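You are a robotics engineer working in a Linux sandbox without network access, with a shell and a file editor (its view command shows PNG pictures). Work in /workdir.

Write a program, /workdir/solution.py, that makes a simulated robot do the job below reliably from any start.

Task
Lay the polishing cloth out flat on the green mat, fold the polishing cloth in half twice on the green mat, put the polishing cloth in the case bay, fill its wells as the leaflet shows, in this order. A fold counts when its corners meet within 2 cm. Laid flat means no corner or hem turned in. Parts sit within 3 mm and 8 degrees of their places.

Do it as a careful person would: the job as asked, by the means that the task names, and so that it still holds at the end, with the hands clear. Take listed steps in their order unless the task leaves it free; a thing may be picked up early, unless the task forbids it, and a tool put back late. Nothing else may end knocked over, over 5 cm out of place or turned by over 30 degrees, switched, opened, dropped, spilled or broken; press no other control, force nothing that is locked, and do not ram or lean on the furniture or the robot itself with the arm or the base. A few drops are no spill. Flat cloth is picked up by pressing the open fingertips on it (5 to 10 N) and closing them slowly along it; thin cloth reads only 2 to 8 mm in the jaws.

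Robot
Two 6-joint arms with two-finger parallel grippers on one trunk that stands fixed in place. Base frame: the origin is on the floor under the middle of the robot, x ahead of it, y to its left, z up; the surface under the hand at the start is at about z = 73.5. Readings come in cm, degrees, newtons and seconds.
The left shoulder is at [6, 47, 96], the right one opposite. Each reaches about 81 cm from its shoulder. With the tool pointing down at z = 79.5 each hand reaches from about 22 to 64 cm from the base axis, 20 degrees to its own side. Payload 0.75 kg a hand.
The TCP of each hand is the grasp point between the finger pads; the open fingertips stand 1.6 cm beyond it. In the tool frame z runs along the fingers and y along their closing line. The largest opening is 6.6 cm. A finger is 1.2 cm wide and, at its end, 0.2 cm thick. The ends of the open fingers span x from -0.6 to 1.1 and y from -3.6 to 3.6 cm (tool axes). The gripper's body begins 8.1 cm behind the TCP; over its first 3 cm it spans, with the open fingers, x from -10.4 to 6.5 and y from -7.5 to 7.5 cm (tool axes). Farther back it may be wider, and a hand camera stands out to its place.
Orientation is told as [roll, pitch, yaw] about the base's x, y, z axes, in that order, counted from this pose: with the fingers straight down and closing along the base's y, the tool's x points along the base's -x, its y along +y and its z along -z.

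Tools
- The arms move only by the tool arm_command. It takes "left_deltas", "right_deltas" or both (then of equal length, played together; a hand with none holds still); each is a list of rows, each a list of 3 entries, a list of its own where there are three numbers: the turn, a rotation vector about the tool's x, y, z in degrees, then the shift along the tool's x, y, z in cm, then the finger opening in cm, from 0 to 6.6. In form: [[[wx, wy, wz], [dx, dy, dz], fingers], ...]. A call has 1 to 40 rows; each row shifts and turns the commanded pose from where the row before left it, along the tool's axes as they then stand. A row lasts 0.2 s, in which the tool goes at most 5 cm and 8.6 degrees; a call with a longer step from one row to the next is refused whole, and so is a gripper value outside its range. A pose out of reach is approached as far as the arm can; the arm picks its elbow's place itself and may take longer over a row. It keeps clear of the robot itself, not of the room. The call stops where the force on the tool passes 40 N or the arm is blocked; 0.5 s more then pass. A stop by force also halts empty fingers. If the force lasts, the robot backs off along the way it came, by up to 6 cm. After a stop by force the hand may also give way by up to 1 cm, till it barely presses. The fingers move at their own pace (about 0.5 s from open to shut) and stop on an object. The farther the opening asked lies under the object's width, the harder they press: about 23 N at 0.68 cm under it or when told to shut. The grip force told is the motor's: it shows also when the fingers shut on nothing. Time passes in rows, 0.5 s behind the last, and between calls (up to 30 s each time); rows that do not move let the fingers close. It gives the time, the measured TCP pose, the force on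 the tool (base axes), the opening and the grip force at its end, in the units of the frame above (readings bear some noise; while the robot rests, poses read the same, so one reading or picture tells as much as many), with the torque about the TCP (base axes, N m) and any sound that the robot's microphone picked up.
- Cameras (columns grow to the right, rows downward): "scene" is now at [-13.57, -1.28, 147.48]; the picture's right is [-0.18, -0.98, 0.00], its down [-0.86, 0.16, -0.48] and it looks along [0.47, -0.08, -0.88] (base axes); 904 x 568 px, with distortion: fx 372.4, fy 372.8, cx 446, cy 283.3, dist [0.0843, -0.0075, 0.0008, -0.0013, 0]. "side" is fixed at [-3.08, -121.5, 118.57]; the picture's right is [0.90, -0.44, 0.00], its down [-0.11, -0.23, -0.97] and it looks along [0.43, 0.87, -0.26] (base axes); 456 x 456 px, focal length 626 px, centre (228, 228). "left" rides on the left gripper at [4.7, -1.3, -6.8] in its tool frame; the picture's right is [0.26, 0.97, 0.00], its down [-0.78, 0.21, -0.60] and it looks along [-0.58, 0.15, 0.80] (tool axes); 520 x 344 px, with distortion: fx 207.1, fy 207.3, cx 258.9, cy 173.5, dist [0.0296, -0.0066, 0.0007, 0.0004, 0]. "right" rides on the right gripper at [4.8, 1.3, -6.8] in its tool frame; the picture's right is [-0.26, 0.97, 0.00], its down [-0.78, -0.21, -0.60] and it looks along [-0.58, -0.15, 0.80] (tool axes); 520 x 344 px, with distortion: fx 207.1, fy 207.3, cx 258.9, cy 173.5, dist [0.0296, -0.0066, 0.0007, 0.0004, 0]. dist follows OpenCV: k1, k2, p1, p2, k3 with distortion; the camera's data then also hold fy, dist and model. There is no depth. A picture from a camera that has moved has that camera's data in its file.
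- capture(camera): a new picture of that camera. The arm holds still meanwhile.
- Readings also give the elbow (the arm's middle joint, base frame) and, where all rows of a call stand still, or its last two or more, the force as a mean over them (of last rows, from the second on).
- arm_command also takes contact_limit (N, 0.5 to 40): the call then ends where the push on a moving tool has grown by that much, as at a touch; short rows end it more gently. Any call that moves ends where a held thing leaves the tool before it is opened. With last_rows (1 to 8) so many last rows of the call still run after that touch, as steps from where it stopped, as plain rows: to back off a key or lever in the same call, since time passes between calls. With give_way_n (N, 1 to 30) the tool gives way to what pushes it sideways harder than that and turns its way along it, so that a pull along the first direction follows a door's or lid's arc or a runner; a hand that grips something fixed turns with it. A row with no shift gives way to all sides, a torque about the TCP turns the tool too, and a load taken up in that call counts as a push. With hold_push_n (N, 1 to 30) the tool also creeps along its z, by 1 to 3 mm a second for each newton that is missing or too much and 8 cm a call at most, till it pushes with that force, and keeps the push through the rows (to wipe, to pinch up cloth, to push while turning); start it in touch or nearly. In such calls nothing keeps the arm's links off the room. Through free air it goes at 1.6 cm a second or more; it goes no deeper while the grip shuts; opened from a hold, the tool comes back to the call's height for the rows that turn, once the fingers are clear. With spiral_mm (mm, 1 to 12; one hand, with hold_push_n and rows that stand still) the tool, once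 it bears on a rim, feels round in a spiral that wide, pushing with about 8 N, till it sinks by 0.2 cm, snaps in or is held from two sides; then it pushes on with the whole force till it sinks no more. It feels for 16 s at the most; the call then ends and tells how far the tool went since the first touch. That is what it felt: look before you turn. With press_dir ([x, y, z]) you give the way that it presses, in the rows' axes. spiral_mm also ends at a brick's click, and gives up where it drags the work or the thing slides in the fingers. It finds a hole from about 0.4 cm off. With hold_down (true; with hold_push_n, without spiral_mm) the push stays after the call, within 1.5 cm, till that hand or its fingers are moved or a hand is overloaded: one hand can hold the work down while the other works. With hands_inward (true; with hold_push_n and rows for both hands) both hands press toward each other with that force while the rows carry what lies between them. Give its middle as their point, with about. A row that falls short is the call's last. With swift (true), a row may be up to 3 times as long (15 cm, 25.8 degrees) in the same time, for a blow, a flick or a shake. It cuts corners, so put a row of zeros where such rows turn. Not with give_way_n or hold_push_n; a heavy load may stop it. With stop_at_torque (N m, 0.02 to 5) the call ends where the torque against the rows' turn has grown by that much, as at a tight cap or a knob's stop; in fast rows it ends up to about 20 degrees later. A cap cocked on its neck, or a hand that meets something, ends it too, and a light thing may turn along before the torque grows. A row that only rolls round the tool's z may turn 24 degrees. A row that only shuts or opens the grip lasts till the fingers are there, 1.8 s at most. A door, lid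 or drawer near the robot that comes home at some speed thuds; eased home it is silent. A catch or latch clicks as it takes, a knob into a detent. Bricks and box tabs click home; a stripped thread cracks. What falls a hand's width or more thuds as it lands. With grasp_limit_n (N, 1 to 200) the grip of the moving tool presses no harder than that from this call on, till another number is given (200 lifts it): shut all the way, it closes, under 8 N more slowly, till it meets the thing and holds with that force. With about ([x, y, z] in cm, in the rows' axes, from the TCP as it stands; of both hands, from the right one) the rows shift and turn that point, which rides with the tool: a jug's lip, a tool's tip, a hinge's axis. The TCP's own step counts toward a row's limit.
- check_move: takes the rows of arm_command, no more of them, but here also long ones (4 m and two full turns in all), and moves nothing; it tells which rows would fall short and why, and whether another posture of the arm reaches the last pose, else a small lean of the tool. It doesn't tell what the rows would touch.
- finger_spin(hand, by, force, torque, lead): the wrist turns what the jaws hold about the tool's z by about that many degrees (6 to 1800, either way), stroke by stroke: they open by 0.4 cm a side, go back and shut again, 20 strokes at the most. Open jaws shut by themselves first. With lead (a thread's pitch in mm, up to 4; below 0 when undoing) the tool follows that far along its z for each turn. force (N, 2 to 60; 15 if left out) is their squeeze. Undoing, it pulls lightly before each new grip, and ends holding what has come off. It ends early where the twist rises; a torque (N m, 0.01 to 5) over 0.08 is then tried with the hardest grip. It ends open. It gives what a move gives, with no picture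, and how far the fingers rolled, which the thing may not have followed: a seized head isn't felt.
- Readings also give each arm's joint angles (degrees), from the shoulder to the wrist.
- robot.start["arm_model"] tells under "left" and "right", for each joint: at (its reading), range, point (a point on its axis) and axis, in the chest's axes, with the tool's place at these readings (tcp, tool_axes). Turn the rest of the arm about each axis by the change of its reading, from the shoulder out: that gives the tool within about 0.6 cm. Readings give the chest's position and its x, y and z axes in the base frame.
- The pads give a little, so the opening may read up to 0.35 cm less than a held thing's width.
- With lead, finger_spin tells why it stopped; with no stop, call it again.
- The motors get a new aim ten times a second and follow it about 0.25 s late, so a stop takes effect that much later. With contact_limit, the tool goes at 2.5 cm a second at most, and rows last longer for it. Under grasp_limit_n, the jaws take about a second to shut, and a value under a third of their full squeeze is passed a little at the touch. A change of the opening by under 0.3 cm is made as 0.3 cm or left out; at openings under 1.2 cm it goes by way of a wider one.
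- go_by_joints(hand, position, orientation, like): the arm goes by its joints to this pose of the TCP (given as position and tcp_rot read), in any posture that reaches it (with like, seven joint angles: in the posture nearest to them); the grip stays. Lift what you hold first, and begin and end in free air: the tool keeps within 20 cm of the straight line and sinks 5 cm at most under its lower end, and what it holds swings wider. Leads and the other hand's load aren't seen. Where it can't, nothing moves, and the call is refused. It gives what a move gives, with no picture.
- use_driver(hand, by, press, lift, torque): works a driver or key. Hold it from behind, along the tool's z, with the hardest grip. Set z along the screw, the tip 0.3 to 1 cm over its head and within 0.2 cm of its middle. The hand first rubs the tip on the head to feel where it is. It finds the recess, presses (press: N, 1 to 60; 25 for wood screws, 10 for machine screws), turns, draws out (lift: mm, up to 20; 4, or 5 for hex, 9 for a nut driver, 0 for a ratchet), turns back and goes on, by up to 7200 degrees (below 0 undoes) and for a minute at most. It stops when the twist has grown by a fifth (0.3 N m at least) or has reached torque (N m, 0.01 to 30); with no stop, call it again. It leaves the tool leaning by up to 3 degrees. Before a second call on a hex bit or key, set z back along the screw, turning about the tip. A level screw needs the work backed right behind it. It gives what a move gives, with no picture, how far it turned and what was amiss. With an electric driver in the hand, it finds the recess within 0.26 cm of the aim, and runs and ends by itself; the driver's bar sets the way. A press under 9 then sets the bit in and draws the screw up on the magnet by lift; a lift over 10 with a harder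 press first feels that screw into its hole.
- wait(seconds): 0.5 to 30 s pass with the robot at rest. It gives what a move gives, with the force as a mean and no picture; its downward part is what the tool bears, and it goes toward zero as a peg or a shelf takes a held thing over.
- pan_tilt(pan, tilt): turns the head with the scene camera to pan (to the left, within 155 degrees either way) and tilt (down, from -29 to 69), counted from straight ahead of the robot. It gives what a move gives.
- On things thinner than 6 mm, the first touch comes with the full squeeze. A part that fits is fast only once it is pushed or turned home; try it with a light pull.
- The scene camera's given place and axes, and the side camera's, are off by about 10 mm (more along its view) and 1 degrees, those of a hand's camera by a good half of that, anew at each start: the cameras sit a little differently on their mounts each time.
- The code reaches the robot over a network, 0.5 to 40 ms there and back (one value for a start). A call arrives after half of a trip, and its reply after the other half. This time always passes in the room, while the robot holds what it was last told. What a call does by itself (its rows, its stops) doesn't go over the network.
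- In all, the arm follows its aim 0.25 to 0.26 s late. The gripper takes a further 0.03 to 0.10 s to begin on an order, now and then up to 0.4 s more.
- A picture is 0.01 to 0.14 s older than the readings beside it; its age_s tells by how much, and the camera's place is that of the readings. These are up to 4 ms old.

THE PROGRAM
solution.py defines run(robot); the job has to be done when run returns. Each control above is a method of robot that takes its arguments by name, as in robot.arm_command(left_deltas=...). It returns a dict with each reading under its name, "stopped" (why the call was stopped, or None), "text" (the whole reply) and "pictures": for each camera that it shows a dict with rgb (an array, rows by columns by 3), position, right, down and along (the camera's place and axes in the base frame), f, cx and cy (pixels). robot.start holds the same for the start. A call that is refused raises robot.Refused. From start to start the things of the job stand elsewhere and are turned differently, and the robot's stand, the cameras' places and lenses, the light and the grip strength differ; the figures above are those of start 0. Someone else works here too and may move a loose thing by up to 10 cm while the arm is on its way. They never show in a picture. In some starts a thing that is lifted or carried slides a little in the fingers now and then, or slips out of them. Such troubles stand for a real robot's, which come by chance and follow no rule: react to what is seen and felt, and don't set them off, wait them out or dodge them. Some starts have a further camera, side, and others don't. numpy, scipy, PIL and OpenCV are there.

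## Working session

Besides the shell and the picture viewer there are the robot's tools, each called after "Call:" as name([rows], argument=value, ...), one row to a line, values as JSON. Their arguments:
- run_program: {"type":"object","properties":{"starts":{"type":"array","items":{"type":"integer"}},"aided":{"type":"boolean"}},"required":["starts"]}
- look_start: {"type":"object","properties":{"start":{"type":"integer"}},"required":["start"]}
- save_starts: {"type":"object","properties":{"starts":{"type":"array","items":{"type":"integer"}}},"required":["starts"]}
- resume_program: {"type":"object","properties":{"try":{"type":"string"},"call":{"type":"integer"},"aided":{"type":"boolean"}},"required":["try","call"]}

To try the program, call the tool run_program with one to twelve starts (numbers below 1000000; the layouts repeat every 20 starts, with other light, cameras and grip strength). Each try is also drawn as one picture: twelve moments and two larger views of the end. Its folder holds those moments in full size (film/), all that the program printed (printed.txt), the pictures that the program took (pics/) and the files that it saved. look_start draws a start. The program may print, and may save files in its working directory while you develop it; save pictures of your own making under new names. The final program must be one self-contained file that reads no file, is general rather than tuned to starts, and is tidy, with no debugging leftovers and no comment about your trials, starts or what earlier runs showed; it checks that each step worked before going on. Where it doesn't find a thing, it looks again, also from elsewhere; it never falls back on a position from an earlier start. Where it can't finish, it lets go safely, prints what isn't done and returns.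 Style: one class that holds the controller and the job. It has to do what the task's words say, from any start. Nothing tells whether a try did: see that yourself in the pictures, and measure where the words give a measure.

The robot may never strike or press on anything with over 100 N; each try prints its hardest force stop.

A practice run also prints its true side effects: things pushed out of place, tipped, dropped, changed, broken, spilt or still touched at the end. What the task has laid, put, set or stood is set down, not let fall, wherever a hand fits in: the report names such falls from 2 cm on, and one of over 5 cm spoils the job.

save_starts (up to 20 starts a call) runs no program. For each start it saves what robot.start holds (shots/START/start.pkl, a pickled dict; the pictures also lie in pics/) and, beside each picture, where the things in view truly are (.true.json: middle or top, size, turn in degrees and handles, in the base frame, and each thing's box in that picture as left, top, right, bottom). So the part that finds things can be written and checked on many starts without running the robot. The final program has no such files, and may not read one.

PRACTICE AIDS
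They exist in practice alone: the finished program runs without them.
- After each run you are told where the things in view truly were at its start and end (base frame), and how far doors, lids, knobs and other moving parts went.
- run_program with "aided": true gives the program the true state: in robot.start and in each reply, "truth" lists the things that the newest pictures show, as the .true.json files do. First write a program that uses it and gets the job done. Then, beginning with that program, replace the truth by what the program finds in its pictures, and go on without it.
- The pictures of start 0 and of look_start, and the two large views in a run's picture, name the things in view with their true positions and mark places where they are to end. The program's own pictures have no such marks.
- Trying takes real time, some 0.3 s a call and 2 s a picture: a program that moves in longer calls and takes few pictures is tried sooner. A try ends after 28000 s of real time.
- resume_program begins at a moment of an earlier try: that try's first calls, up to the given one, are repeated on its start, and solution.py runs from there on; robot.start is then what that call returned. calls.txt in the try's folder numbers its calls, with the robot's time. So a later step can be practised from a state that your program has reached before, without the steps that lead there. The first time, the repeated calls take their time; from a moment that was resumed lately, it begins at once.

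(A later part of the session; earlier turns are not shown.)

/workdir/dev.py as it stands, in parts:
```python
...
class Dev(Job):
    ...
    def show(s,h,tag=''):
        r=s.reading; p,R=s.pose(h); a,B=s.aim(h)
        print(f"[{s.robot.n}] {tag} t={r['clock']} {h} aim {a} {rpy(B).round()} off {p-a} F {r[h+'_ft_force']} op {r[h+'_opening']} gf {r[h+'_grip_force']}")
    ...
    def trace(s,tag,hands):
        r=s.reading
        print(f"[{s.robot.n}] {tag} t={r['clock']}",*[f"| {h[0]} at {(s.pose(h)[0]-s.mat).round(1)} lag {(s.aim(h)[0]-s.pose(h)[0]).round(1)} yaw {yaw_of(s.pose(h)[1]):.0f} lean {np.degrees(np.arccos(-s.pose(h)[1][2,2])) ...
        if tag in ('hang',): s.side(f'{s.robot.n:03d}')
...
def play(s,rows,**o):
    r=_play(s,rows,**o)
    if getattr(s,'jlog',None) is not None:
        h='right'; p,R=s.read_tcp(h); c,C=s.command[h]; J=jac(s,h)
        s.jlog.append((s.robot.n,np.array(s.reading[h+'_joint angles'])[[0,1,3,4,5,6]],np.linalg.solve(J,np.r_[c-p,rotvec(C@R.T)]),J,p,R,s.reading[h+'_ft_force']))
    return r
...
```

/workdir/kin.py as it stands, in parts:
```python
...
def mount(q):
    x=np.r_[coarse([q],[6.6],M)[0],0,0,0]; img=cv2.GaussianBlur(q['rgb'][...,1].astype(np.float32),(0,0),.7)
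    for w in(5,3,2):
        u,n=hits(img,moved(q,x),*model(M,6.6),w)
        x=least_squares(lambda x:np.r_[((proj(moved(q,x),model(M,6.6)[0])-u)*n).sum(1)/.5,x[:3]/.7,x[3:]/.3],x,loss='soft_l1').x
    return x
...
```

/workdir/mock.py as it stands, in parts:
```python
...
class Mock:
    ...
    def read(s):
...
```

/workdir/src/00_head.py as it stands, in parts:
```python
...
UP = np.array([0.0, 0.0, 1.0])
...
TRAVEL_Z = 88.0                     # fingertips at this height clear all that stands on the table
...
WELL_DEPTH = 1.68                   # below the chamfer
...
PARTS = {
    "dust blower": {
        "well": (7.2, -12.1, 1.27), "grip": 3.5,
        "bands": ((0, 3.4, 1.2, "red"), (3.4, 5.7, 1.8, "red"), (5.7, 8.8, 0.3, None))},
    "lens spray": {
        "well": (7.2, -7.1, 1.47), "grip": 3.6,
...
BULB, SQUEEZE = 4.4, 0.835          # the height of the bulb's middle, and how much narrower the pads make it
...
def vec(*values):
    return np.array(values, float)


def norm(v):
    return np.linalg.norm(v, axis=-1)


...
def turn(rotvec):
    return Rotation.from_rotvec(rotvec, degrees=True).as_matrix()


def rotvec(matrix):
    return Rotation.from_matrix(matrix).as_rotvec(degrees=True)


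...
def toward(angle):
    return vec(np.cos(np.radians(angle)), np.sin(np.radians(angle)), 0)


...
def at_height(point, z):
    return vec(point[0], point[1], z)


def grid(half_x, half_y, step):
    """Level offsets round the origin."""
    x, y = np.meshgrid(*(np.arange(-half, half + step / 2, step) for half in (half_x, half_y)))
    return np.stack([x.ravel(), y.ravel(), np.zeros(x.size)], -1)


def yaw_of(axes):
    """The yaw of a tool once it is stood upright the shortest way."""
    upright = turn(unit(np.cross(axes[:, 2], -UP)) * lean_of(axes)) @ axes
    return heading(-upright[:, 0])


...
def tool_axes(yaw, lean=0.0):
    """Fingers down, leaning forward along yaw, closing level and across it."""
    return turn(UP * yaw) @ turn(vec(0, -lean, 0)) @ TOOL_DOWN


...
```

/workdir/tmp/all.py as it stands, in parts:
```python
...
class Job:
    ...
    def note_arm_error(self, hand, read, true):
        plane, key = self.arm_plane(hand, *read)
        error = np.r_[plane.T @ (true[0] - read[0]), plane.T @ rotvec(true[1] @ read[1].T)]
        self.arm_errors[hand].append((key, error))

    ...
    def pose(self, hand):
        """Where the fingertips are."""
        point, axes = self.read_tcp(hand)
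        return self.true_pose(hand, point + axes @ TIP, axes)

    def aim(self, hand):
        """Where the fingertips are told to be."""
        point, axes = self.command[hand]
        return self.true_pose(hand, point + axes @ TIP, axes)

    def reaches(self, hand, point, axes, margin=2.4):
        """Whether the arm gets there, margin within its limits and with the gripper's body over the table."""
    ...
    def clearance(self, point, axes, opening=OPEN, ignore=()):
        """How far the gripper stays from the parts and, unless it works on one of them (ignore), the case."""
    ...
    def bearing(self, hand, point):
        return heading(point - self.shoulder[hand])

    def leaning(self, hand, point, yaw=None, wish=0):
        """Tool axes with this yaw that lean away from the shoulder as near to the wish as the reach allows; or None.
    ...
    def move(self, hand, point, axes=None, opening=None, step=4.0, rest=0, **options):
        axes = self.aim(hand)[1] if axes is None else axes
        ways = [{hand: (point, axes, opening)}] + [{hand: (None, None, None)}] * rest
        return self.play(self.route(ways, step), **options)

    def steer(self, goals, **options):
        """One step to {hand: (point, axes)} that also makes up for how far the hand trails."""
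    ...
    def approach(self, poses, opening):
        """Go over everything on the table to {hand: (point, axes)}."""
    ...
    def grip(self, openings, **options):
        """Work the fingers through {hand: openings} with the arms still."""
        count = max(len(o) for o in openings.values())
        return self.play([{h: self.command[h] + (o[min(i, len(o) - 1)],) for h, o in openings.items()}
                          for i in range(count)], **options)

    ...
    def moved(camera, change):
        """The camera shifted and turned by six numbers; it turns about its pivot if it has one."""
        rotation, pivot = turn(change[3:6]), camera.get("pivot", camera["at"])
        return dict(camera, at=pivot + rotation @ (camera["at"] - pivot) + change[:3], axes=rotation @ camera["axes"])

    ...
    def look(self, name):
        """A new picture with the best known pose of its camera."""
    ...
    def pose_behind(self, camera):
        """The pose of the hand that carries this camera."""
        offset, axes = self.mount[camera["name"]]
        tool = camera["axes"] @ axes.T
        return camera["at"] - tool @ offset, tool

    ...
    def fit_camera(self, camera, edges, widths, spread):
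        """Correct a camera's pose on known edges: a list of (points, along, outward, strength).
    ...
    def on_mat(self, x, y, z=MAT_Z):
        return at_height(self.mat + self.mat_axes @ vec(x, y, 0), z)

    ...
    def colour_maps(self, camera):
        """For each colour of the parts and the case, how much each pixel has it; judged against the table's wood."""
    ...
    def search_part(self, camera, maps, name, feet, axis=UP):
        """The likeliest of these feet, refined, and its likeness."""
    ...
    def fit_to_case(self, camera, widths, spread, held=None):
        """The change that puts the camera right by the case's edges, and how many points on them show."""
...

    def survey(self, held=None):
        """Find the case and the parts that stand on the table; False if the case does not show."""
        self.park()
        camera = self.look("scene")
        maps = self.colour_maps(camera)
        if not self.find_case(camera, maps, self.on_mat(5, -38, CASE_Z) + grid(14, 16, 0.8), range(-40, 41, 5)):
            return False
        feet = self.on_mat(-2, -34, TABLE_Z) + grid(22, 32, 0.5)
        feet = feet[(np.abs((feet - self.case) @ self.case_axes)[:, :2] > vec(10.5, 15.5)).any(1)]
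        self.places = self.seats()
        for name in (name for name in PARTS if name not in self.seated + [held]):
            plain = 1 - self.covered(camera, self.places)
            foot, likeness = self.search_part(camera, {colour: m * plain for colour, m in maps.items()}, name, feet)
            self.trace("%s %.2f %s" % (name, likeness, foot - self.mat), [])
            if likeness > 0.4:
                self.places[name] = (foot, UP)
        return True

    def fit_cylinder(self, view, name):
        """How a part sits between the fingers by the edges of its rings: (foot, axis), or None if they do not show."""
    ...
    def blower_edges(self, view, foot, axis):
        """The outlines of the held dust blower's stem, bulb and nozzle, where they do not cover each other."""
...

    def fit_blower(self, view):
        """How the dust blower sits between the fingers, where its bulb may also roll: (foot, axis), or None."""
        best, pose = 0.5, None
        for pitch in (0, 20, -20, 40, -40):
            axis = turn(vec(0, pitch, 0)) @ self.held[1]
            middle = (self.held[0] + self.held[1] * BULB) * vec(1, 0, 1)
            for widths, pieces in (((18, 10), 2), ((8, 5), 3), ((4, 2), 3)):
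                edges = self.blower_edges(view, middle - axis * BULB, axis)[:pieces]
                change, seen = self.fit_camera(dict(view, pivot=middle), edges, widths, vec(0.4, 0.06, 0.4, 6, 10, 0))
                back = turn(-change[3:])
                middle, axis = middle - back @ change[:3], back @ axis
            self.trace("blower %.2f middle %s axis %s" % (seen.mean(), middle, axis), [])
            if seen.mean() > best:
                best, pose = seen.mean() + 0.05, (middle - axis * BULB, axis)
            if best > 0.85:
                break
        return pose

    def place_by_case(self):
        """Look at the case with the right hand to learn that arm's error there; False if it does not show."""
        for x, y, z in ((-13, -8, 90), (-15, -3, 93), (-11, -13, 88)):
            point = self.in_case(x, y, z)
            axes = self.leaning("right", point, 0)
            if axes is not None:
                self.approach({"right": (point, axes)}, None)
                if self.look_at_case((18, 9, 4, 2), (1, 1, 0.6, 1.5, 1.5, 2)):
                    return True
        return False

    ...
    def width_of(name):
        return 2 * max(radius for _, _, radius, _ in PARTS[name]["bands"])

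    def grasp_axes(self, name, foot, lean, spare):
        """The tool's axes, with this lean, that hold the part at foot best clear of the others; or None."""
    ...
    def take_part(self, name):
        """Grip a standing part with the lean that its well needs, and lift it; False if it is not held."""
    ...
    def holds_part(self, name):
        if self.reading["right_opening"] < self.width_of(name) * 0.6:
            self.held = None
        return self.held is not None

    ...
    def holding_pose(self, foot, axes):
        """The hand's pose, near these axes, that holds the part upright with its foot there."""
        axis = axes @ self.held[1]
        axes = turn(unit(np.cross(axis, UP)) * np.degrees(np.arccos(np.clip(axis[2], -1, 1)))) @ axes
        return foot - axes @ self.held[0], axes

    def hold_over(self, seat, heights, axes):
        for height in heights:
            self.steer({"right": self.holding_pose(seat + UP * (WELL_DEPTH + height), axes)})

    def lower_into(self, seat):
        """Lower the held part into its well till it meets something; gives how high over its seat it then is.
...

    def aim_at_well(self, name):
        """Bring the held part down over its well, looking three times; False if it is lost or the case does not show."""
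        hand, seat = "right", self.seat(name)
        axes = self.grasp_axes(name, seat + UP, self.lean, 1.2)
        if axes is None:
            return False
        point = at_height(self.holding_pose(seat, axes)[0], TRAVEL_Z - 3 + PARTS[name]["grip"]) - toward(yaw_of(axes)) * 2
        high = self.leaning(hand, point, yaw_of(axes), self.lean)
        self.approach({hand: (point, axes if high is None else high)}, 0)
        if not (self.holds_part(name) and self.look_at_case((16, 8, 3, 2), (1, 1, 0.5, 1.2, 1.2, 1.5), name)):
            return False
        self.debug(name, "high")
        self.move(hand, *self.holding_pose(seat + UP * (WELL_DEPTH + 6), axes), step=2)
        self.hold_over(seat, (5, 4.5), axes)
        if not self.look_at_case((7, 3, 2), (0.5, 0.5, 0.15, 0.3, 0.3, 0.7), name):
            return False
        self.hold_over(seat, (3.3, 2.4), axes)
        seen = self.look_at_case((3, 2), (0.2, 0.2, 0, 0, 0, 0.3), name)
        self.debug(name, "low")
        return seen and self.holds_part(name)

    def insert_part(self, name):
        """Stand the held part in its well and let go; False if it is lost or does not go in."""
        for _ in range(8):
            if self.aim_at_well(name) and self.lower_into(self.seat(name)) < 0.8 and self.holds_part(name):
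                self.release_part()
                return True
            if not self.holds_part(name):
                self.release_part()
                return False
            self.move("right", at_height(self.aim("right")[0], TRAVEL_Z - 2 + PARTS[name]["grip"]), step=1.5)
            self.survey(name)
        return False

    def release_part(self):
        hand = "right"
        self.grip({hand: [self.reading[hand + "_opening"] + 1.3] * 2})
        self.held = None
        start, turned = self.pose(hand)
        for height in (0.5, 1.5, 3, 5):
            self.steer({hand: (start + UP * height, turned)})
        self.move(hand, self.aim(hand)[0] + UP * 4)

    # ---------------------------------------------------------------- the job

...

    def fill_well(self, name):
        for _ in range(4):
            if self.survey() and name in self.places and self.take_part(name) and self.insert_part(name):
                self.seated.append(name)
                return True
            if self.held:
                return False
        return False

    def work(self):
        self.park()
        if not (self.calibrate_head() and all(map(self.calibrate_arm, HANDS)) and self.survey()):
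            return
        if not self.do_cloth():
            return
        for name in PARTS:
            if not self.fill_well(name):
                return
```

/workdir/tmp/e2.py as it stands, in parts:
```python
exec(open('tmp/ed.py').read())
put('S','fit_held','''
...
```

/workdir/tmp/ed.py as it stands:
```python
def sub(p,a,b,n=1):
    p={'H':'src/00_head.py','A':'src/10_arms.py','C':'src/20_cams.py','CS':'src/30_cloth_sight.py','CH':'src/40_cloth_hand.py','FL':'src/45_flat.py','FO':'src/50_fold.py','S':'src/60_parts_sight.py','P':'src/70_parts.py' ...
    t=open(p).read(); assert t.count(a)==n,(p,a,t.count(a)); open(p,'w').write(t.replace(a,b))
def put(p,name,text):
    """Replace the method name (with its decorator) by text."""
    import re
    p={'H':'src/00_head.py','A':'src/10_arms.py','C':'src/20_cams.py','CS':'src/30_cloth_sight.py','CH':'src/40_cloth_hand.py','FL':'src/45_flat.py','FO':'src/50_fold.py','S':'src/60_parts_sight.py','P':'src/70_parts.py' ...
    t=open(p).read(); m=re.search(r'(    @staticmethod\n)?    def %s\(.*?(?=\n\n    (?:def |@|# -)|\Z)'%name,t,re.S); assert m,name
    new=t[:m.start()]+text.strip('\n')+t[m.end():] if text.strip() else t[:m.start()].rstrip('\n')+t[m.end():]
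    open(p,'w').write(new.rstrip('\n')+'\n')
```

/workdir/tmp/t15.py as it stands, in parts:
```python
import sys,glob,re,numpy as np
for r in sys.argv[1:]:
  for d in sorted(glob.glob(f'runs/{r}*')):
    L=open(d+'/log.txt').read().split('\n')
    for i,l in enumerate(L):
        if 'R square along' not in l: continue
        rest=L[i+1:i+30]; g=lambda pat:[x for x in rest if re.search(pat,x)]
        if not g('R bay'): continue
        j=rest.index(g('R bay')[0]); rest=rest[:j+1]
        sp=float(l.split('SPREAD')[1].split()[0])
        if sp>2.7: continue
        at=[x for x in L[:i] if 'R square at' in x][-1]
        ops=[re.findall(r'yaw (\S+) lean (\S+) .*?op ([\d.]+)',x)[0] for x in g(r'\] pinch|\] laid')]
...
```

```bash
cd /workdir; cat > tmp/e3.py <<'E'
exec(open('tmp/ed.py').read())
put('S','fit_blower','''
    def fit_blower(self, view):
        """How the dust blower sits between the fingers, where its bulb may also roll: (foot, axis), or None."""
        middle, axis = self.held[0] + self.held[1] * BULB, self.held[1]
        for widths, pieces in (((18, 10), 2), ((8, 5), 3), ((4, 2), 3)):
            edges = self.blower_edges(view, middle - axis * BULB, axis)[:pieces]
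            change, seen = self.fit_camera(dict(view, pivot=middle), edges, widths, vec(0.4, 0.06, 0.4, 6, 10, 0))
            back = turn(-change[3:])
            middle, axis = middle - back @ change[:3], back @ axis
        self.trace("blower %.2f foot %s axis %s" % (seen.mean(), middle - axis * BULB, axis), [])
        return (middle - axis * BULB, axis) if seen.mean() > 0.45 else None
''')
put('S','look_at_case','''
    def look_at_case(self, widths, spread, held=None, play=0):
        """Learn the right arm's error anew from the case in its hand's picture; False if too little of it shows.

        The held part is placed anew as well, if it has shifted in the fingers by more than play.
        """
        camera = self.look("right")
        if held:
            view = dict(camera, at=self.mount["right"][0], axes=self.mount["right"][1])
            place = self.fit_cylinder(view, held) if "rings" in PARTS[held] else self.fit_blower(view)
            if place and norm(place[0] - self.held[0]) > play:
                self.held = place
        change, seen = self.fit_to_case(camera, widths, vec(*spread), held)
        self.trace("case seen %d change %s" % (seen, change), [])
        self.last_camera = self.moved(camera, change)
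        if seen >= 25:
            self.note_arm_error("right", camera["read"], self.pose_behind(self.moved(camera, change)))
        return seen >= 25

    def stands_crooked(self, name):
        """Whether the hand's camera, over the well, shows the part off its seat."""
        camera = self.look("right")
        change, seen = self.fit_to_case(camera, (7, 3, 2), vec(0.5, 0.5, 0.15, 0.3, 0.3, 0.7))
        camera = self.moved(camera, change)
        maps = self.colour_maps(camera)
        maps["slate"] -= maps["grey"]
        foot, likeness = self.search_part(camera, maps, name, self.seat(name) + grid(1.2, 1.2, 0.3))
        self.trace("R stands %.2f seen %d like %.2f" % (norm(foot - self.seat(name)), seen, likeness), [])
        return likeness > 0.5 and norm(foot - self.seat(name)) > (1.2 if seen < 25 else 0.7 if "rings" in PARTS[name] else 0.3)
''')
sub('S','''    def survey(self, held=None):
        """Find the case and the parts that stand on the table; False if the case does not show."""''','''    def survey(self, held=None, crooked=None):
        """Find the case and the parts on the table, or crooked in their well; False if the case does not show."""''')
sub('S','''            foot, likeness = self.search_part(camera, {colour: m * plain for colour, m in maps.items()}, name, feet)
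''','''            shown = {colour: values * plain for colour, values in maps.items()}
            foot, likeness = self.search_part(camera, shown, name, feet)
            if likeness <= 0.4 and name == crooked:
                foot, likeness = self.search_part(camera, shown, name, self.seat(name) + grid(3, 3, 0.5))
''')
put('P','aim_at_well','''
    def has_room(self, name, point, axes):
        """Whether the hand, holding that part, gets to this pose clear of the other parts."""
        return self.reaches("right", point, axes, 1) and self.clearance(point, axes, self.width_of(name), [name]) > -0.3

    def aim_at_well(self, name):
        """Bring the held part down over its well, looking three times; False if it is lost or cannot be aimed."""
        hand, seat = "right", self.seat(name)
        axes = self.grasp_axes(name, seat + UP, self.lean, 1.2)
        if axes is None:
            return False
        point = at_height(self.holding_pose(seat, axes)[0], TRAVEL_Z - 3 + PARTS[name]["grip"]) - toward(yaw_of(axes)) * 2
        high = self.leaning(hand, point, yaw_of(axes), self.lean)
        self.approach({hand: (point, axes if high is None else high)}, 0)
        if not (self.holds_part(name) and self.look_at_case((16, 8, 3, 2), (1, 1, 0.5, 1.2, 1.2, 1.5), name)):
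            return False
        self.debug(name, "high")
        point, upright = self.holding_pose(seat, axes)
        if norm(rotvec(upright @ axes.T)) > 12 and not self.has_room(name, point, upright):
            return False
        self.move(hand, point + UP * (WELL_DEPTH + 6), upright, step=2)
        self.hold_over(seat, (5, 4.5), axes)
        if not self.look_at_case((7, 3, 2), (0.5, 0.5, 0.15, 0.3, 0.3, 0.7), name, 0.25):
            return False
        self.hold_over(seat, (3.3, 2.4), axes)
        seen = self.look_at_case((3, 2), (0.2, 0.2, 0, 0, 0, 0.3), name, 0.25)
        self.debug(name, "low")
        return seen and self.holds_part(name)
''')
put('P','insert_part','''
    def insert_part(self, name):
        """Stand the held part in its well and let go; False if it is lost or does not go in."""
        for _ in range(3):
            if self.aim_at_well(name) and self.lower_into(self.seat(name)) < 0.8 and self.holds_part(name):
                self.release_part()
                return True
            self.rise()
            if not self.holds_part(name):
                break
            self.survey(name)
        return False

    def stand_back(self, name, home):
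        """Stand the held part where it was, or on the mat if the hand has no room there."""
        poses = [self.holding_pose(foot, tool_axes(self.bearing("right", foot) + change, self.lean))
                 for foot in (home, self.on_mat(-8, -11), self.on_mat(2, -11)) for change in (0, 30, -30, 60)]
        point, axes = next((pose for pose in poses if self.has_room(name, *pose)), poses[0])
        self.approach({"right": (point + UP * 2.5, axes)}, None)
        for height in (1.5, 0.7, 0.2, -0.1, -0.2):
            self.steer({"right": (point + UP * height, axes)})
        self.release_part()
''')
put('P','release_part','''
    def rise(self):
        start, turned = self.pose("right")
        for height in (0.5, 1.5, 3, 5):
            self.steer({"right": (start + UP * height, turned)})
        self.move("right", self.aim("right")[0] + UP * 4)

    def release_part(self):
        self.grip({"right": [self.reading["right_opening"] + 1.3] * 2})
        self.held = None
        self.rise()
''')
put('J','fill_well','''
    def fill_well(self, name):
        """Take a part to its well and see that it stands in it; what goes wrong is tried again."""
        home, crooked = None, None
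        for _ in range(6):
            if not (self.survey(crooked=crooked) and name in self.places):
                continue
            home = self.places[name][0] if home is None else home
            if self.take_part(name) and self.insert_part(name):
                self.seated.append(name)
                if not self.stands_crooked(name):
                    return True
                crooked = self.seated.pop()
            elif self.held:
                self.stand_back(name, home)
        return False
''')
E
python3 tmp/e3.py; sed -i 's/for z,r,_ in PARTS\[name\]\[.rings.\]: dot/for z,r,_ in PARTS[name].get("rings",((0,1.2,0),(8.8,.2,0))): dot/' dev.py; grep -n "place_by_case" src/*.py; cat src/50_fold.py
```

```text
src/50_fold.py:257:        if not (self.survey() and self.place_by_case()):
src/60_parts_sight.py:258:    def place_by_case(self):

    # --------------------------------------------------------------- folding

    def level_spot(self, hand, point, yaw, least=0, skew=0, margin=2.4):
        """A pose on the mat with level fingertips, or None.

        It leans along its yaw as the reach needs, and turns up to skew away from the shoulder where that helps.
        """
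        options = []
        for change in np.arange(0, skew + 1, 10):
            turned = yaw + change * np.sign(wrap(self.bearing(hand, point) - yaw))
            for lean in range(least, 43, 2):
                spot = at_height(point, MAT_Z + 0.1 + 0.49 * np.sin(np.radians(lean))), tool_axes(turned, lean)
                if self.reaches(hand, spot[0] - UP * 1.2, spot[1], margin):
                    if self.clearance(*spot, 4.8) > 0.6:
                        options.append((lean + change, spot))
                    break
        return min(options, key=lambda option: option[0])[1] if options else None

    def look_placed(self, hand):
        """A hand's picture, with the arm's error learnt anew from the mat's edges in it."""
        camera = self.look(hand)
        change, seen = self.fit_camera(camera, self.mat_edges(), (12, 5, 2), vec(0.5, 0.5, 0.4, 1.5, 1.5, 1.5))
        if np.sort(seen.reshape(4, -1).sum(1))[1] >= 5:
            self.note_arm_error(hand, camera["read"], self.pose_behind(self.moved(camera, change)))
        return self.mounted(camera, self.true_pose(hand, *camera["read"]))

    def edge_middle(self, camera, middle, inward):
        """The middle of a full-length edge of the cloth, as this camera shows it near middle; or None.

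        What the edge lacks of its length lies in waves, most of them in its far half.
        """
        outline = self.cloth_outline(camera)
        if outline is None:
            return None
        along = np.cross(UP, inward)
        along *= np.sign(along[0])
        u, v = ((outline[0][outline[1]] - middle) @ axis for axis in (along, inward))
        near = v[(abs(u) < 3) & (abs(v) < 3)]
        if len(near) < 8:
            return None
        v = v - np.median(near)
        ends = [u[(abs(u - end * CLOTH / 2) < 3) & (v > 1.2) & (v < 4.5)] for end in (1, -1)]
        if min(len(end) for end in ends) < 6:
            return None
        far, close = (np.median(end) for end in ends)
        self.trace("edge %.2f" % (far - close), [])
        slack = max(0, CLOTH + 0.2 - (far - close))
        return middle + along * ((far + close) / 2 + slack * 0.3) + inward * np.median(near)

    def ridge_stations(self, centre, across, span, height, least=0):
        """Both hands facing each other on a ridge that runs from right to left with the heading across."""
        return {h: self.held_station(h, at_height(centre + toward(across) * SIDE[h] * span / 2, MAT_Z + height),
                                     across + 90 + 90 * SIDE[h], least) for h in HANDS}

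    def edge_near(self, camera, point, inward):
        """The point moved along inward onto the cloth's edge, as this camera shows it; or None."""
        outline = self.cloth_outline(camera, point)
        if outline is None:
            return None
        u, v = ((outline[0][outline[1]] - point) @ axis for axis in (np.cross(UP, inward), inward))
        near = v[(abs(u) < 3) & (abs(v) < 2.5)]
        return point + inward * np.median(near) if len(near) >= 8 else None

    def bare_band(self, camera, hem, across):
        """How far the upper hem lies back from the lower one: it shows as a faint step from dark to light."""
        back, aside = np.meshgrid(np.arange(0.2, 3.2, 0.05), np.arange(-1.5, 1.6, 0.1))
        points = hem - across * back[..., None] + np.cross(UP, across) * aside[..., None]
        light = np.log(self.sample(camera["rgb"], self.project(camera, points)) @ vec(1, 0.5, 0) + 5).mean(0)
        steps = light[4:] - light[:-4]
        return back[0, 1 + (steps - np.convolve(steps, np.ones(21) / 21, "same")).argmax()]

    def ridge_path(self, end, across, span, way, least):
        """The stations that hang a doubled cloth up by its ridge, swing it out and lay it, the ridge at end."""
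        return [self.ridge_stations(end - toward(way) * back, across, span, height, least)
                for back, height in ((13, 17), (19, 15.5), (11, 8.3), (5, 3.5), (0, 1.2))]

    def strip_spots(self, hem, fold, far):
        """Where to take the once folded cloth, with the hand far on the lower hem and the other one near the fold.

        Gives (effort, {hand: spot}); the effort is endless where the hands do not get there together.
        """
        across, near = heading(hem - fold), OTHER[far]
        first = self.level_spot(far, hem - toward(across) * 0.1, across, 0, 0, 1.7)
        options = [(np.inf, None)]
        for skew in (0, 10, 20, 30, 45) if first else ():
            for least in range(18, 43, 4):
                second = self.level_spot(near, fold + toward(across) * 0.55, across - SIDE[near] * skew, least, 0, 1.7)
                apart = self.hands_apart(first, second) if second else 0
                if apart > 2:
                    effort = lean_of(first[1]) + skew + lean_of(second[1]) / 2 + 12 * max(0, 3 - apart) + 8 * (far == "right")
                    options.append((effort, {far: first, near: second}))
        return min(options, key=lambda option: option[0])

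    def take_sides(self, sight):
        """Pinch the flat cloth at the middles of its side hems; True if both hold."""
        middles = {h: (self.box_corner(sight, 45 * SIDE[h])["tip"] + self.box_corner(sight, 135 * SIDE[h])["tip"]) / 2
                   for h in HANDS}
        inward = {h: unit(middles[OTHER[h]] - middles[h]) for h in HANDS}
        for force in (15, 17):
            self.approach({h: (p + UP * 14, self.leaning(h, p + UP * 14, heading(inward[h]))) for h, p in middles.items()}, OPEN)
            spots = {}
            for h in middles:
                middle = self.edge_middle(self.look_placed(h), middles[h], inward[h])
                middle = middles[h] if middle is None else middle
                spots[h] = self.level_spot(h, middle + inward[h] * 1.2, heading(inward[h]) - 13, 0, 30)
                self.grip_turn[h] = 0
            if None in spots.values():
                return False
            self.approach({h: (point + UP * 4, axes) for h, (point, axes) in spots.items()}, 4.8)
            if self.pinch(spots, force):
                return True
            middles = {h: middles[h] for h in HANDS if not self.holds(h)}
        return False

    def fold_once(self, sight):
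        """Lift the flat cloth by the middles of its side hems and lay it down doubled; True if it was laid."""
        if not self.take_sides(sight):
            return False
        left, right = (self.pose(h)[0] for h in HANDS)
        span, centre, across = self.hand_gap(), (left + right) / 2, left - right

        def path(end, span):
            stations = self.ridge_path(end, 90, span, 180, 20)
            return stations[:-1] + [self.ridge_stations(end, 90, span, 1.0)]

        def cost(end):
            effort = min(self.strip_spots(end + vec(13.8, 0, 0), end - vec(1.4, 0, 0), h)[0] for h in HANDS)
            off = abs(end[1] - self.mat[1])
            return min(effort, 200) + off + max(0, off - 3) * 8 + 40 * max(0, 1 - self.room_along(path(end, span + 0.5)))

        end = min((vec(max(self.mat[0] - 16.6, 32), self.mat[1] + y, MAT_Z) for y in (-3.6, -3, -2, -1, 0, 1, 2, 3, 3.6)), key=cost)
        self.trace("strip at %s cost %.0f" % (end - self.mat, cost(end)), [])
        if not self.carry([self.ridge_stations(centre, heading(across), span, z) for z in (8, 17)] + path(end, span)[:1], 1.7):
            return False
        span = self.draw_taut(lambda span: path(end, span)[0], span, span + 6, 1.9)
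        if not (self.holds_all() and self.carry(path(end, span)[1:], 3.5)):
            return False
        self.trace("laid", HANDS)
        self.let_go(*HANDS)
        return True

    def take_strip(self, sight):
        """Pinch the once folded cloth across its middle; gives the heading from its fold to its hems, or None.

        A pinch takes one layer only, so the upper hem is first stroked back to bare the lower one, on which it rides.
        """
        hem, fold = ((self.box_corner(sight, way)["tip"] + self.box_corner(sight, -way)["tip"]) / 2 for way in (45, 135))
        across, far = unit(hem - fold), min(HANDS, key=lambda h: self.strip_spots(hem, fold, h)[0])
        near, spots = OTHER[far], self.strip_spots(hem, fold, far)[1]
        if spots is None:
            return None

        def hover(hand, height, back=0.0, aside=0.0, opening=None):
            point = spots[hand][0] + UP * height - across * back + np.cross(UP, across) * SIDE[hand] * aside
            return {hand: (point, spots[hand][1], opening)}

        self.approach({h: hover(h, 13, 5)[h][:2] for h in HANDS}, OPEN)
        for h in HANDS:
            self.look_placed(h)
        self.trace("far %s scene %s %s" % (far, hem - self.mat, fold - self.mat), [])
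        bare = 0
        for _ in range(3):
            self.play(self.route([{**hover(far, 4, bare + 1.3, 0, 4.6), **hover(near, 7, 3, 11, 4.3)}], 3))
            self.touch_down({far: hover(far, 0, bare + 1.3)[far][:2]})
            self.slide({far: self.pose(far)[0] - across * (1.85 - bare * 0.7)})
            self.lift_off(far)
            self.play(self.route([hover(far, 4, opening=4.3)] * 3, 3))
            camera = self.look(far)
            hem = self.edge_near(camera, hem, across)
            if hem is None:
                return None
            bare = self.bare_band(camera, hem, across)
            self.trace("R bare %.2f" % bare, [])
            if bare > 0.85:
                break
        self.play(self.route([hover(near, 4)] * 3, 3))
        fold = self.edge_near(self.look(near), fold, across)
        if fold is None:
            return None
        spots = self.strip_spots(hem, fold, far)[1] or spots
        self.trace("hem %s fold %s width %.2f" % (hem - self.mat, fold - self.mat, (hem - fold) @ across), [])
        if not self.pinch(spots, 13, 0.2):
            again = {h: spot for h, spot in spots.items() if not self.holds(h)}
            self.play(self.route([{h: (point + UP * 4, axes, 4.3) for h, (point, axes) in again.items()}] * 3, 3))
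            for h, (point, axes) in again.items():
                edge = self.edge_near(self.look(h), hem if h == far else fold, across)
                if edge is not None:
                    again[h] = (at_height(edge + across * (-0.25 if h == far else 0.75), point[2]), axes)
            if not self.pinch(again, 15, 0.2):
                return None
        return heading(across) if self.holds_all() else None

    def fold_again(self, sight):
        """Hang the once folded cloth up by its middle and lay it down with the new fold toward the case."""
        taken = self.take_strip(sight)
        if taken is None:
            return False
        held = {h: self.aim(h) for h in HANDS}
        middle = (held["left"][0] + held["right"][0]) / 2
        self.trace("apart %.1f" % self.hands_apart(held["left"], held["right"]), HANDS)

        def poses(centre, across, z, wish=0):
            rotation, way = turn(UP * (across - taken)), {}
            for h, (point, axes) in held.items():
                point = at_height(centre, MAT_Z + z) + rotation @ at_height(point - middle, 0)
                rolls = sorted(range(-45, 46, 3), key=lambda roll: abs(roll - wish))
                rolled = (turn(toward(across) * roll) @ rotation @ axes for roll in rolls)
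                way[h] = (point, next((axes for axes in rolled if self.reaches(h, point, axes, 1.7)), None), None)
            return way

        def possible(ways):
            return all(all(way[h][1] is not None for h in HANDS) and self.hands_apart(*(way[h][:2] for h in HANDS)) > 1
                       for way in ways)

        def path(end, across):
            return [poses(end + toward(across + 90) * back, across, z, ROLL * share)
                    for back, z, share in ((13, 18.5, 0), (18, 16.5, 0), (10.5, 8.3, 0.5), (5, 3.5, 1), (0, 1.4, 1))]

        def cost(place):
            end, across = place
            square = np.array([end + toward(across) * side + toward(across + 90) * back for side in (-8, 8) for back in (-0.5, 15.2)])
            if np.abs((square - self.mat) @ self.mat_axes)[:, :2].max() > MAT / 2 - 0.2:
                return np.inf
            last = poses(end, across, 1.4, ROLL)
            if not possible([last]) or self.level_spot("right", end + toward(across + 90) * 1.5, across, 0, 10) is None:
                return np.inf
            room = min(self.clearance(*last[h][:2], 3) for h in HANDS)
            rolls = [rotvec(last[h][1] @ (turn(UP * (across - taken)) @ held[h][1]).T) @ toward(across) for h in HANDS]
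            self.rolls = rolls
            return (abs(across) / 5 + (ROLL - min(rolls)) / 6
                    - (end - self.mat) @ vec(0.4, 0.1, 0) + 40 * max(0, 1 - room))

        places = [(self.on_mat(x, y), across) for x in np.arange(-9, 1, 1.5) for y in range(-14, 3, 2) for across in (-15, 0, 15, 30, 45)]
        place = next((place for place in sorted(places, key=cost) if cost(place) < np.inf and possible(path(*place))), None)
        if place is None:
            return False
        ways, hung = path(*place), poses(middle, taken, 17.5)
        self.trace("R square at %s %d cost %.0f rolls %s" % (place[0] - self.mat, place[1], cost(place), np.round(self.rolls)), [])
        if not self.play(self.route([poses(middle, taken, 8), hung], 1.5)):
            return False
        self.across = taken
        self.peek('hung')
        if not (self.play(self.route(ways[:1], 2)) and self.holds_all() and self.play(self.route(ways[1:], 3))):
            return False
        for _ in range(2):
            self.steer({h: ways[-1][h][:2] for h in HANDS})
        self.across = place[1]
        self.trace("laid", HANDS)
        self.peek('laid')
        self.let_go(*HANDS, opening=1.4, away=toward(place[1] - 90) * 2.3 + UP * 0.8)
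        self.fold_heading = place[1] - 90
        return True

    def stow_cloth(self, sight):
        """Pinch the folded cloth's last fold and draw it over the case's rim into the bay."""
        if not (self.survey() and self.place_by_case()):
            return False
        hand, bay = "right", self.in_case(*BAY[:2])
        case_error = self.arm_errors[hand][-1]
        ends = [self.box_corner(sight, self.fold_heading + way)["tip"] for way in (45, -45)]
        middle, yaw = (ends[0] + ends[1]) / 2, heading(ends[0] - ends[1])
        inward = toward(yaw + 90)
        spot = self.level_spot(hand, middle + inward * 0.7, yaw, 0, 10)
        if spot is None:
            return False
        self.approach({hand: (middle + UP * 7, spot[1])}, OPEN)
        for bite in (2.0, 2.4, 2.8):
            middle = self.edge_near(self.look_placed(hand), middle, inward)
            spot = None if middle is None else self.level_spot(hand, middle + inward * (bite - 0.6) / 2, yaw, 0, 10)
            if spot is None:
                return False
            self.approach({hand: (spot[0] + UP * 4.5, spot[1])}, bite + 0.6)
            if self.pinch({hand: spot}, 15):
                break
            self.approach({hand: (middle + UP * 7, spot[1])}, OPEN)
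        else:
            return False
        self.grip_turn[hand] = yaw_of(spot[1]) - heading(inward)
        self.arm_errors[hand].append(case_error)
        tail, stations = middle + inward * 11, []
        for x, y, z in ((4.5, 14, 4.5), (3.5, 7, 4.5), (1.8, 0, 4.5), (1.2, -4, 3), (1, -6.8, 2)):
            point = at_height(bay + vec(x, y, 0), MAT_Z + z)
            while self.leaning(hand, point - UP, None) is None or lean_of(self.leaning(hand, point - UP, None)) > 40:
                point = point - toward(self.bearing(hand, point)) * 0.5
            tail = point + unit(at_height(tail - point, 0)) * 11
            stations.append({hand: self.held_station(hand, point, heading(tail - point))})
        if not self.carry(stations, 1.5):
            return False
        self.steer({hand: (point, self.aim(hand)[1])})
        self.trace("laid", [hand])
        self.let_go(hand, opening=3)
        return True
```

```bash
cd /workdir; cat src/40_cloth_hand.py; python3 tmp/t14.py 106; python3 tmp/t15.py 106
```

```text
    # ----------------------------------------------------- handling the cloth

    def surface(self, point):
        return MAT_Z if np.abs((point - self.mat) @ self.mat_axes)[:2].max() < MAT / 2 else TABLE_Z

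    def corner_spot(self, hand, corner, inset, skew=0):
        """Where and how to pinch a corner with level fingertips, best across its middle line; or None."""
        point = corner["tip"] + toward(corner["yaw"]) * inset
        point = at_height(point, self.surface(point))
        x, y, _ = (corner["tip"] - self.mat) @ self.mat_axes
        if x < 0.7 - TABLE_EDGE or y > TABLE_END - 0.7:
            return None
        out = self.bearing(hand, point)
        options = []
        for change in range(-180, 180, 10):
            yaw = corner["yaw"] + skew + change
            if abs(wrap(yaw - out)) > 130:
                continue
            way = np.sign(np.cos(np.radians(yaw - out)))
            for lean in range(0, 39 if way > 0 else 31, 2):
                if self.reaches(hand, point - UP * 1.2, tool_axes(yaw, lean * way)):
                    if self.clearance(point, tool_axes(yaw, lean * way)) > 0.8:
                        options.append((lean / 2 + abs(wrap(change, 180)) + abs(wrap(yaw - out)) / 20, yaw, lean * way))
                    break
        return (point, tool_axes(*min(options)[1:])) if options else None

    def pressing_step(self, hand, point):
        """How far the command sinks for a few newtons more; the arm is softer farther out."""
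        return np.clip(0.45 * (norm((point - self.shoulder[hand])[:2]) / 50) ** 2, 0.18, 0.45)

    def press(self, points, force, rise=9):
        """Sink the fingertips from just over {hand: point} till the force has risen and reads force, friction included."""
        free = {h: self.reading[h + "_ft_force"][2] for h in points}
        steps = {h: self.pressing_step(h, points[h]) for h in points}
        sunk = dict.fromkeys(points, 0)
        while steps:
            before, way = {h: self.pose(h)[0] - points[h] for h in steps}, {}
            for h, off in before.items():
                step = steps[h] * (1.6 if off[2] > 0.9 and self.reading[h + "_ft_force"][2] - free[h] < 5 else 1)
                sunk[h] += step
                way[h] = (self.aim(h)[0] - UP * step - at_height(off, 0) * 0.6 * (off[2] > 0.6), self.aim(h)[1], None)
            self.play(self.route([way]))
            for h, off in before.items():
                read, height = self.reading[h + "_ft_force"][2], self.pose(h)[0][2] - points[h][2]
                stalled = off[2] - height < steps[h] / 2
                if read > max(force, free[h] + rise * (1 + 0.55 * (not stalled) + 0.8 * (height > 0.55))) or sunk[h] > 3.2:
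                    del steps[h]

    def touch_down(self, spots, force=11):
        """Bring the fingertips down on {hand: (point, axes)} and press them on."""
        sinking, free = dict(spots), None
        for height in (3.2, 2.4, 1.8, 1.3):
            self.steer({h: (point + UP * height, axes) for h, (point, axes) in sinking.items()})
            free = free or {h: self.reading[h + "_ft_force"][2] for h in spots}
            sinking = {h: spot for h, spot in sinking.items() if self.reading[h + "_ft_force"][2] - free[h] < 16}
            if not sinking:
                return
        self.press({h: point for h, (point, _) in sinking.items()}, force)

    def slide(self, goals):
        """Slide the pressing fingertips over the table to {hand: point}."""
        starts = {h: (self.pose(h)[0], *self.aim(h)) for h in goals}
        ways = {h: at_height(goals[h] - starts[h][0], 0) for h in goals}
        log = []
        for _ in range(30):
            rests = {h: at_height(goals[h] - self.pose(h)[0], 0) for h in goals}
            rests = {h: rest for h, rest in rests.items() if rest @ unit(ways[h]) > 0.15}
            log.append("/".join("%.1f,%.0f" % (norm(rest), self.reading[h + "_ft_force"][2]) for h, rest in rests.items()))
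            if not rests:
                break
            most = max(map(norm, rests.values()))
            share, way = np.clip(0.7, 0.3 / most, 3 / most), {}
            for h, rest in rests.items():
                start, aimed, axes = starts[h]
                gone = at_height(self.pose(h)[0] - start, 0)
                drift = gone - unit(ways[h]) * (gone @ unit(ways[h]))
                point = at_height(self.aim(h)[0] + rest * share - drift * 0.5, self.pose(h)[0][2] + aimed[2] - start[2])
                way[h] = (point, axes, None)
            if not self.play(self.route([way], 1)):
                break
        self.trace("slid " + " ".join(log), goals)

    def lift_off(self, *hands):
        """Take the sideways push off the pressing fingertips, then lift them."""
        ends = {h: (self.pose(h)[0], *self.aim(h)) for h in hands}
        self.play(self.route([{h: (at_height(end, aimed[2]), axes, None) for h, (end, aimed, axes) in ends.items()},
                              {h: (end + UP * 3.5, axes, None) for h, (end, _, axes) in ends.items()}], 0.9))

    def peek(self, tag):
        pass

    def holds_all(self):
        return all(map(self.holds, HANDS))

    def correct_touch(self, spots, tolerance):
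        """Set pressing fingertips down anew where they have missed {hand: (point, axes)}."""
        for _ in range(2):
            misses = {h: at_height(spots[h][0] - self.pose(h)[0], 0) for h in spots}
            aims = {h: self.aim(h) for h in spots if norm(misses[h]) > tolerance}
            self.trace("miss %s" % [m[:2].round(2) for m in misses.values()], [])
            if not aims:
                return
            self.play(self.route([{h: (point + misses[h] * share + UP * lift, axes, None) for h, (point, axes) in aims.items()}
                                  for share, lift in ((0, 2.6), (1, 2.6), (1, 0))], 0.7))

    def pinch(self, spots, force, tolerance=0.6):
        """Press the open fingers on {hand: (point, axes)}, shut them and lift a little; True if all hold."""
        self.touch_down(spots, force)
        self.correct_touch(spots, tolerance)
        light = {h: point for h, (point, _) in spots.items() if self.reading[h + "_ft_force"][2] < force - 1}
        self.press(light, force, 0)
        self.trace("down off %s" % [(self.pose(h)[0] - spots[h][0]).round(2) for h in spots], spots)
        self.peek("down")
        if any(norm(self.pose(h)[0] - spots[h][0]) > 3.5 for h in spots):
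            self.lift_off(*spots)
            return False
        eased = {h: (self.aim(h)[0] + UP * 0.6 * self.pressing_step(h, spots[h][0]), self.aim(h)[1], 0) for h in spots}
        if not self.play(self.route([eased, eased])):
            self.press({h: point for h, (point, _) in spots.items()}, force)
            self.grip({h: [0, 0] for h in spots})
        self.play(self.route([{h: (point + UP * 2.6, axes, 0) for h, (point, axes) in spots.items()}], 0.8))
        self.grip({h: [0] for h in spots})
        self.trace("pinch", spots)
        self.peek("up")
        return all(map(self.holds, spots))

    def corner_spots(self, corners, inset, skew=0):
        """Spots for pinching {hand: corner} with the grippers clear of each other, or None."""
        spots = {h: self.corner_spot(h, corner, inset, skew) for h, corner in corners.items()}
        if None in spots.values():
            return None
        return spots if self.hands_apart(*(spots.get(h, self.pose(h)) for h in HANDS)) > 2 else None

    def take_corners(self, corners, inset=INSET):
        """Pinch {hand: corner} and lift them a little; False if one cannot be had.

        Close to its tip a pinch takes all layers of a corner, farther in only the top one.
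        """
        self.tried = self.tried[-6:] + [c["tip"] for c in corners.values()]
        doubts = {h: self.own_doubt(corners[h]) for h in corners}
        for more, skew in ((0, 0), (0.3, 0), (0.5, 40), (0.8, -40)):
            spots = self.corner_spots(corners, inset + more, skew)
            if spots is None:
                return False
            self.approach({h: (point + UP * 4.5, axes) for h, (point, axes) in spots.items()}, OPEN)
            corners = {h: self.corner_from_hand(h, corners[h]) for h in corners}
            if None in corners.values():
                return False
            spots = self.corner_spots(corners, inset + more, skew) or spots
            for h in spots:
                self.grip_turn[h] = yaw_of(spots[h][1]) - corners[h]["yaw"]
                self.grip_doubt[h] = min(self.own_doubt(corners[h]), doubts[h])
            self.approach({h: (point + UP * 4, axes) for h, (point, axes) in spots.items()}, 4.6 + 2 * more)
            if self.pinch(spots, 12.5):
                return True
            corners = {h: corners[h] for h in corners if not self.holds(h)}
        return False

    def held_station(self, hand, point, inward, least=0):
        """The station at which the held corner's middle line points inward, as far as the wrist turns."""
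        yaw, out = self.station(hand)[1], self.bearing(hand, point)
        return point, np.clip(yaw + wrap(inward + self.grip_turn[hand] - yaw), out - 140, out + 140), least

    def let_go(self, *hands, opening=5.5, away=0):
        """Open the fingers, shift them by away and lift them off the cloth."""
        self.let_go_at = [(self.pose(h)[0], self.grip_doubt[h]) for h in hands if self.holds(h)]
        self.grip({h: np.minimum([2, 4, 5.5, 5.5], opening) for h in hands})
        aims = {h: self.aim(h) for h in hands}
        self.play(self.route([{h: (point + away + UP * z, axes, None) for h, (point, axes) in aims.items()}
                              for z in (0, 5.5)], 1.7))

    def put_down(self):
        """Lower whatever the hands still hold of the cloth onto the mat, and let go."""
        holding = list(filter(self.holds, HANDS))
        if any(p[2] > MAT_Z + 6 or p[0] < self.mat[0] - TABLE_EDGE + 2 for p, _ in map(self.pose, holding)):
            holding = holding[:1]
            self.grip({OTHER[holding[0]]: [3, OPEN, OPEN]})
            self.park(OTHER[holding[0]])
            self.drag(holding[0], True)
        if holding:
            self.play(self.route([{h: (at_height(self.aim(h)[0], MAT_Z + 0.5), self.aim(h)[1], None) for h in holding}], 1.5))
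            self.let_go(*holding)

    def hand_gap(self):
        return norm(self.pose("left")[0] - self.pose("right")[0])

    def draw_taut(self, stations_at, span, most, lag):
        """Part the hands till the cloth between them holds them back by lag; gives the span that it allows."""
        while span < most and self.carry([stations_at(span)], 1) and span - self.hand_gap() < lag and self.holds_all():
            span += 0.7 if span - self.hand_gap() > lag - 0.7 or 26 < span < 33 else 1.3
        return self.hand_gap() - 0.3

    def trace(self, tag, hands):
        pass
0.34 106t580 r lean 26 skew 2 z 0.4 lag [-0.1 -0.3 -1.5] op 0.35 - far -0.32 op 0.24 w 14.46 SP 0.81
0.44 106t591 r lean 26 skew 1 z 0.4 lag [-0.3 -0.3 -1.9] op 0.37 - far -0.14 op 0.16 w 14.58 SP 3.17
0.46 106t582 r lean 27 skew 0 z 0.2 lag [ 0.1 -0.2 -1.5] op 0.00 - far -0.12 op 0.20 w 14.59 SP 3.13
0.47 106t584 r lean 35 skew 0 z 0.6 lag [-0.4  0.1 -1.1] op 0.18 - far -0.14 op 0.00 w 14.51 SP -1
0.48 106t599 r lean 27 skew 0 z 0.4 lag [-0.4 -0.2 -1. ] op 0.29 - far -0.21 op 0.17 w 14.48 SP 1.62
0.49 106t588 r lean 26 skew 0 z 0.3 lag [-0.1 -0.1 -1.4] op 0.38 - far 0.06 op 0.23 w 14.62 SP 1.22
0.75 106t590 r lean 43 skew 20 z 0.7 lag [-0.3 -0.2 -1.4] op 0.00 - far -0.11 op 0.17 w 14.77 SP 1.24
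0.95 106t592 r lean 29 skew 0 z 0.3 lag [-0.3 -0.6 -2.2] op 0.30 - far -0.29 op 0.00 w 14.42 SP 3.49
106t580  [-8.96 -4.08 0. ] 0 cost 11 rolls [-12. 18.]  [ 0.4 -0. -0.1 -0.2] 0.8 ->  2.07 [('2', '14', '0.2'), ('1', '1', '0.2')] 
106t588  [-5.96 2.11 0. ] 0 cost 9 rolls [-6. 18.]  [ 0.4 0.1 0.1 -0.7] 1.2 ->  0.68 [('2', '9', '0.38'), ('-1', '0', '0.38')] 
106t590  [-4.48 -8.01 0. ] 0 cost 10 rolls [-12. -9.]  [ 0. -0.2 -0.2 0.3] 1.2 ->  0.98 [('3', '7', '0.34'), ('2', '0', '0.34')] 
106t599  [-8.99 2.07 0. ] 0 cost 10 rolls [-9. 21.]  [ 0.5 -0.3 -0.8 0.6] 1.6 ->  1.07 [('1', '16', '0.36'), ('-0', '1', '0.36')] 
```

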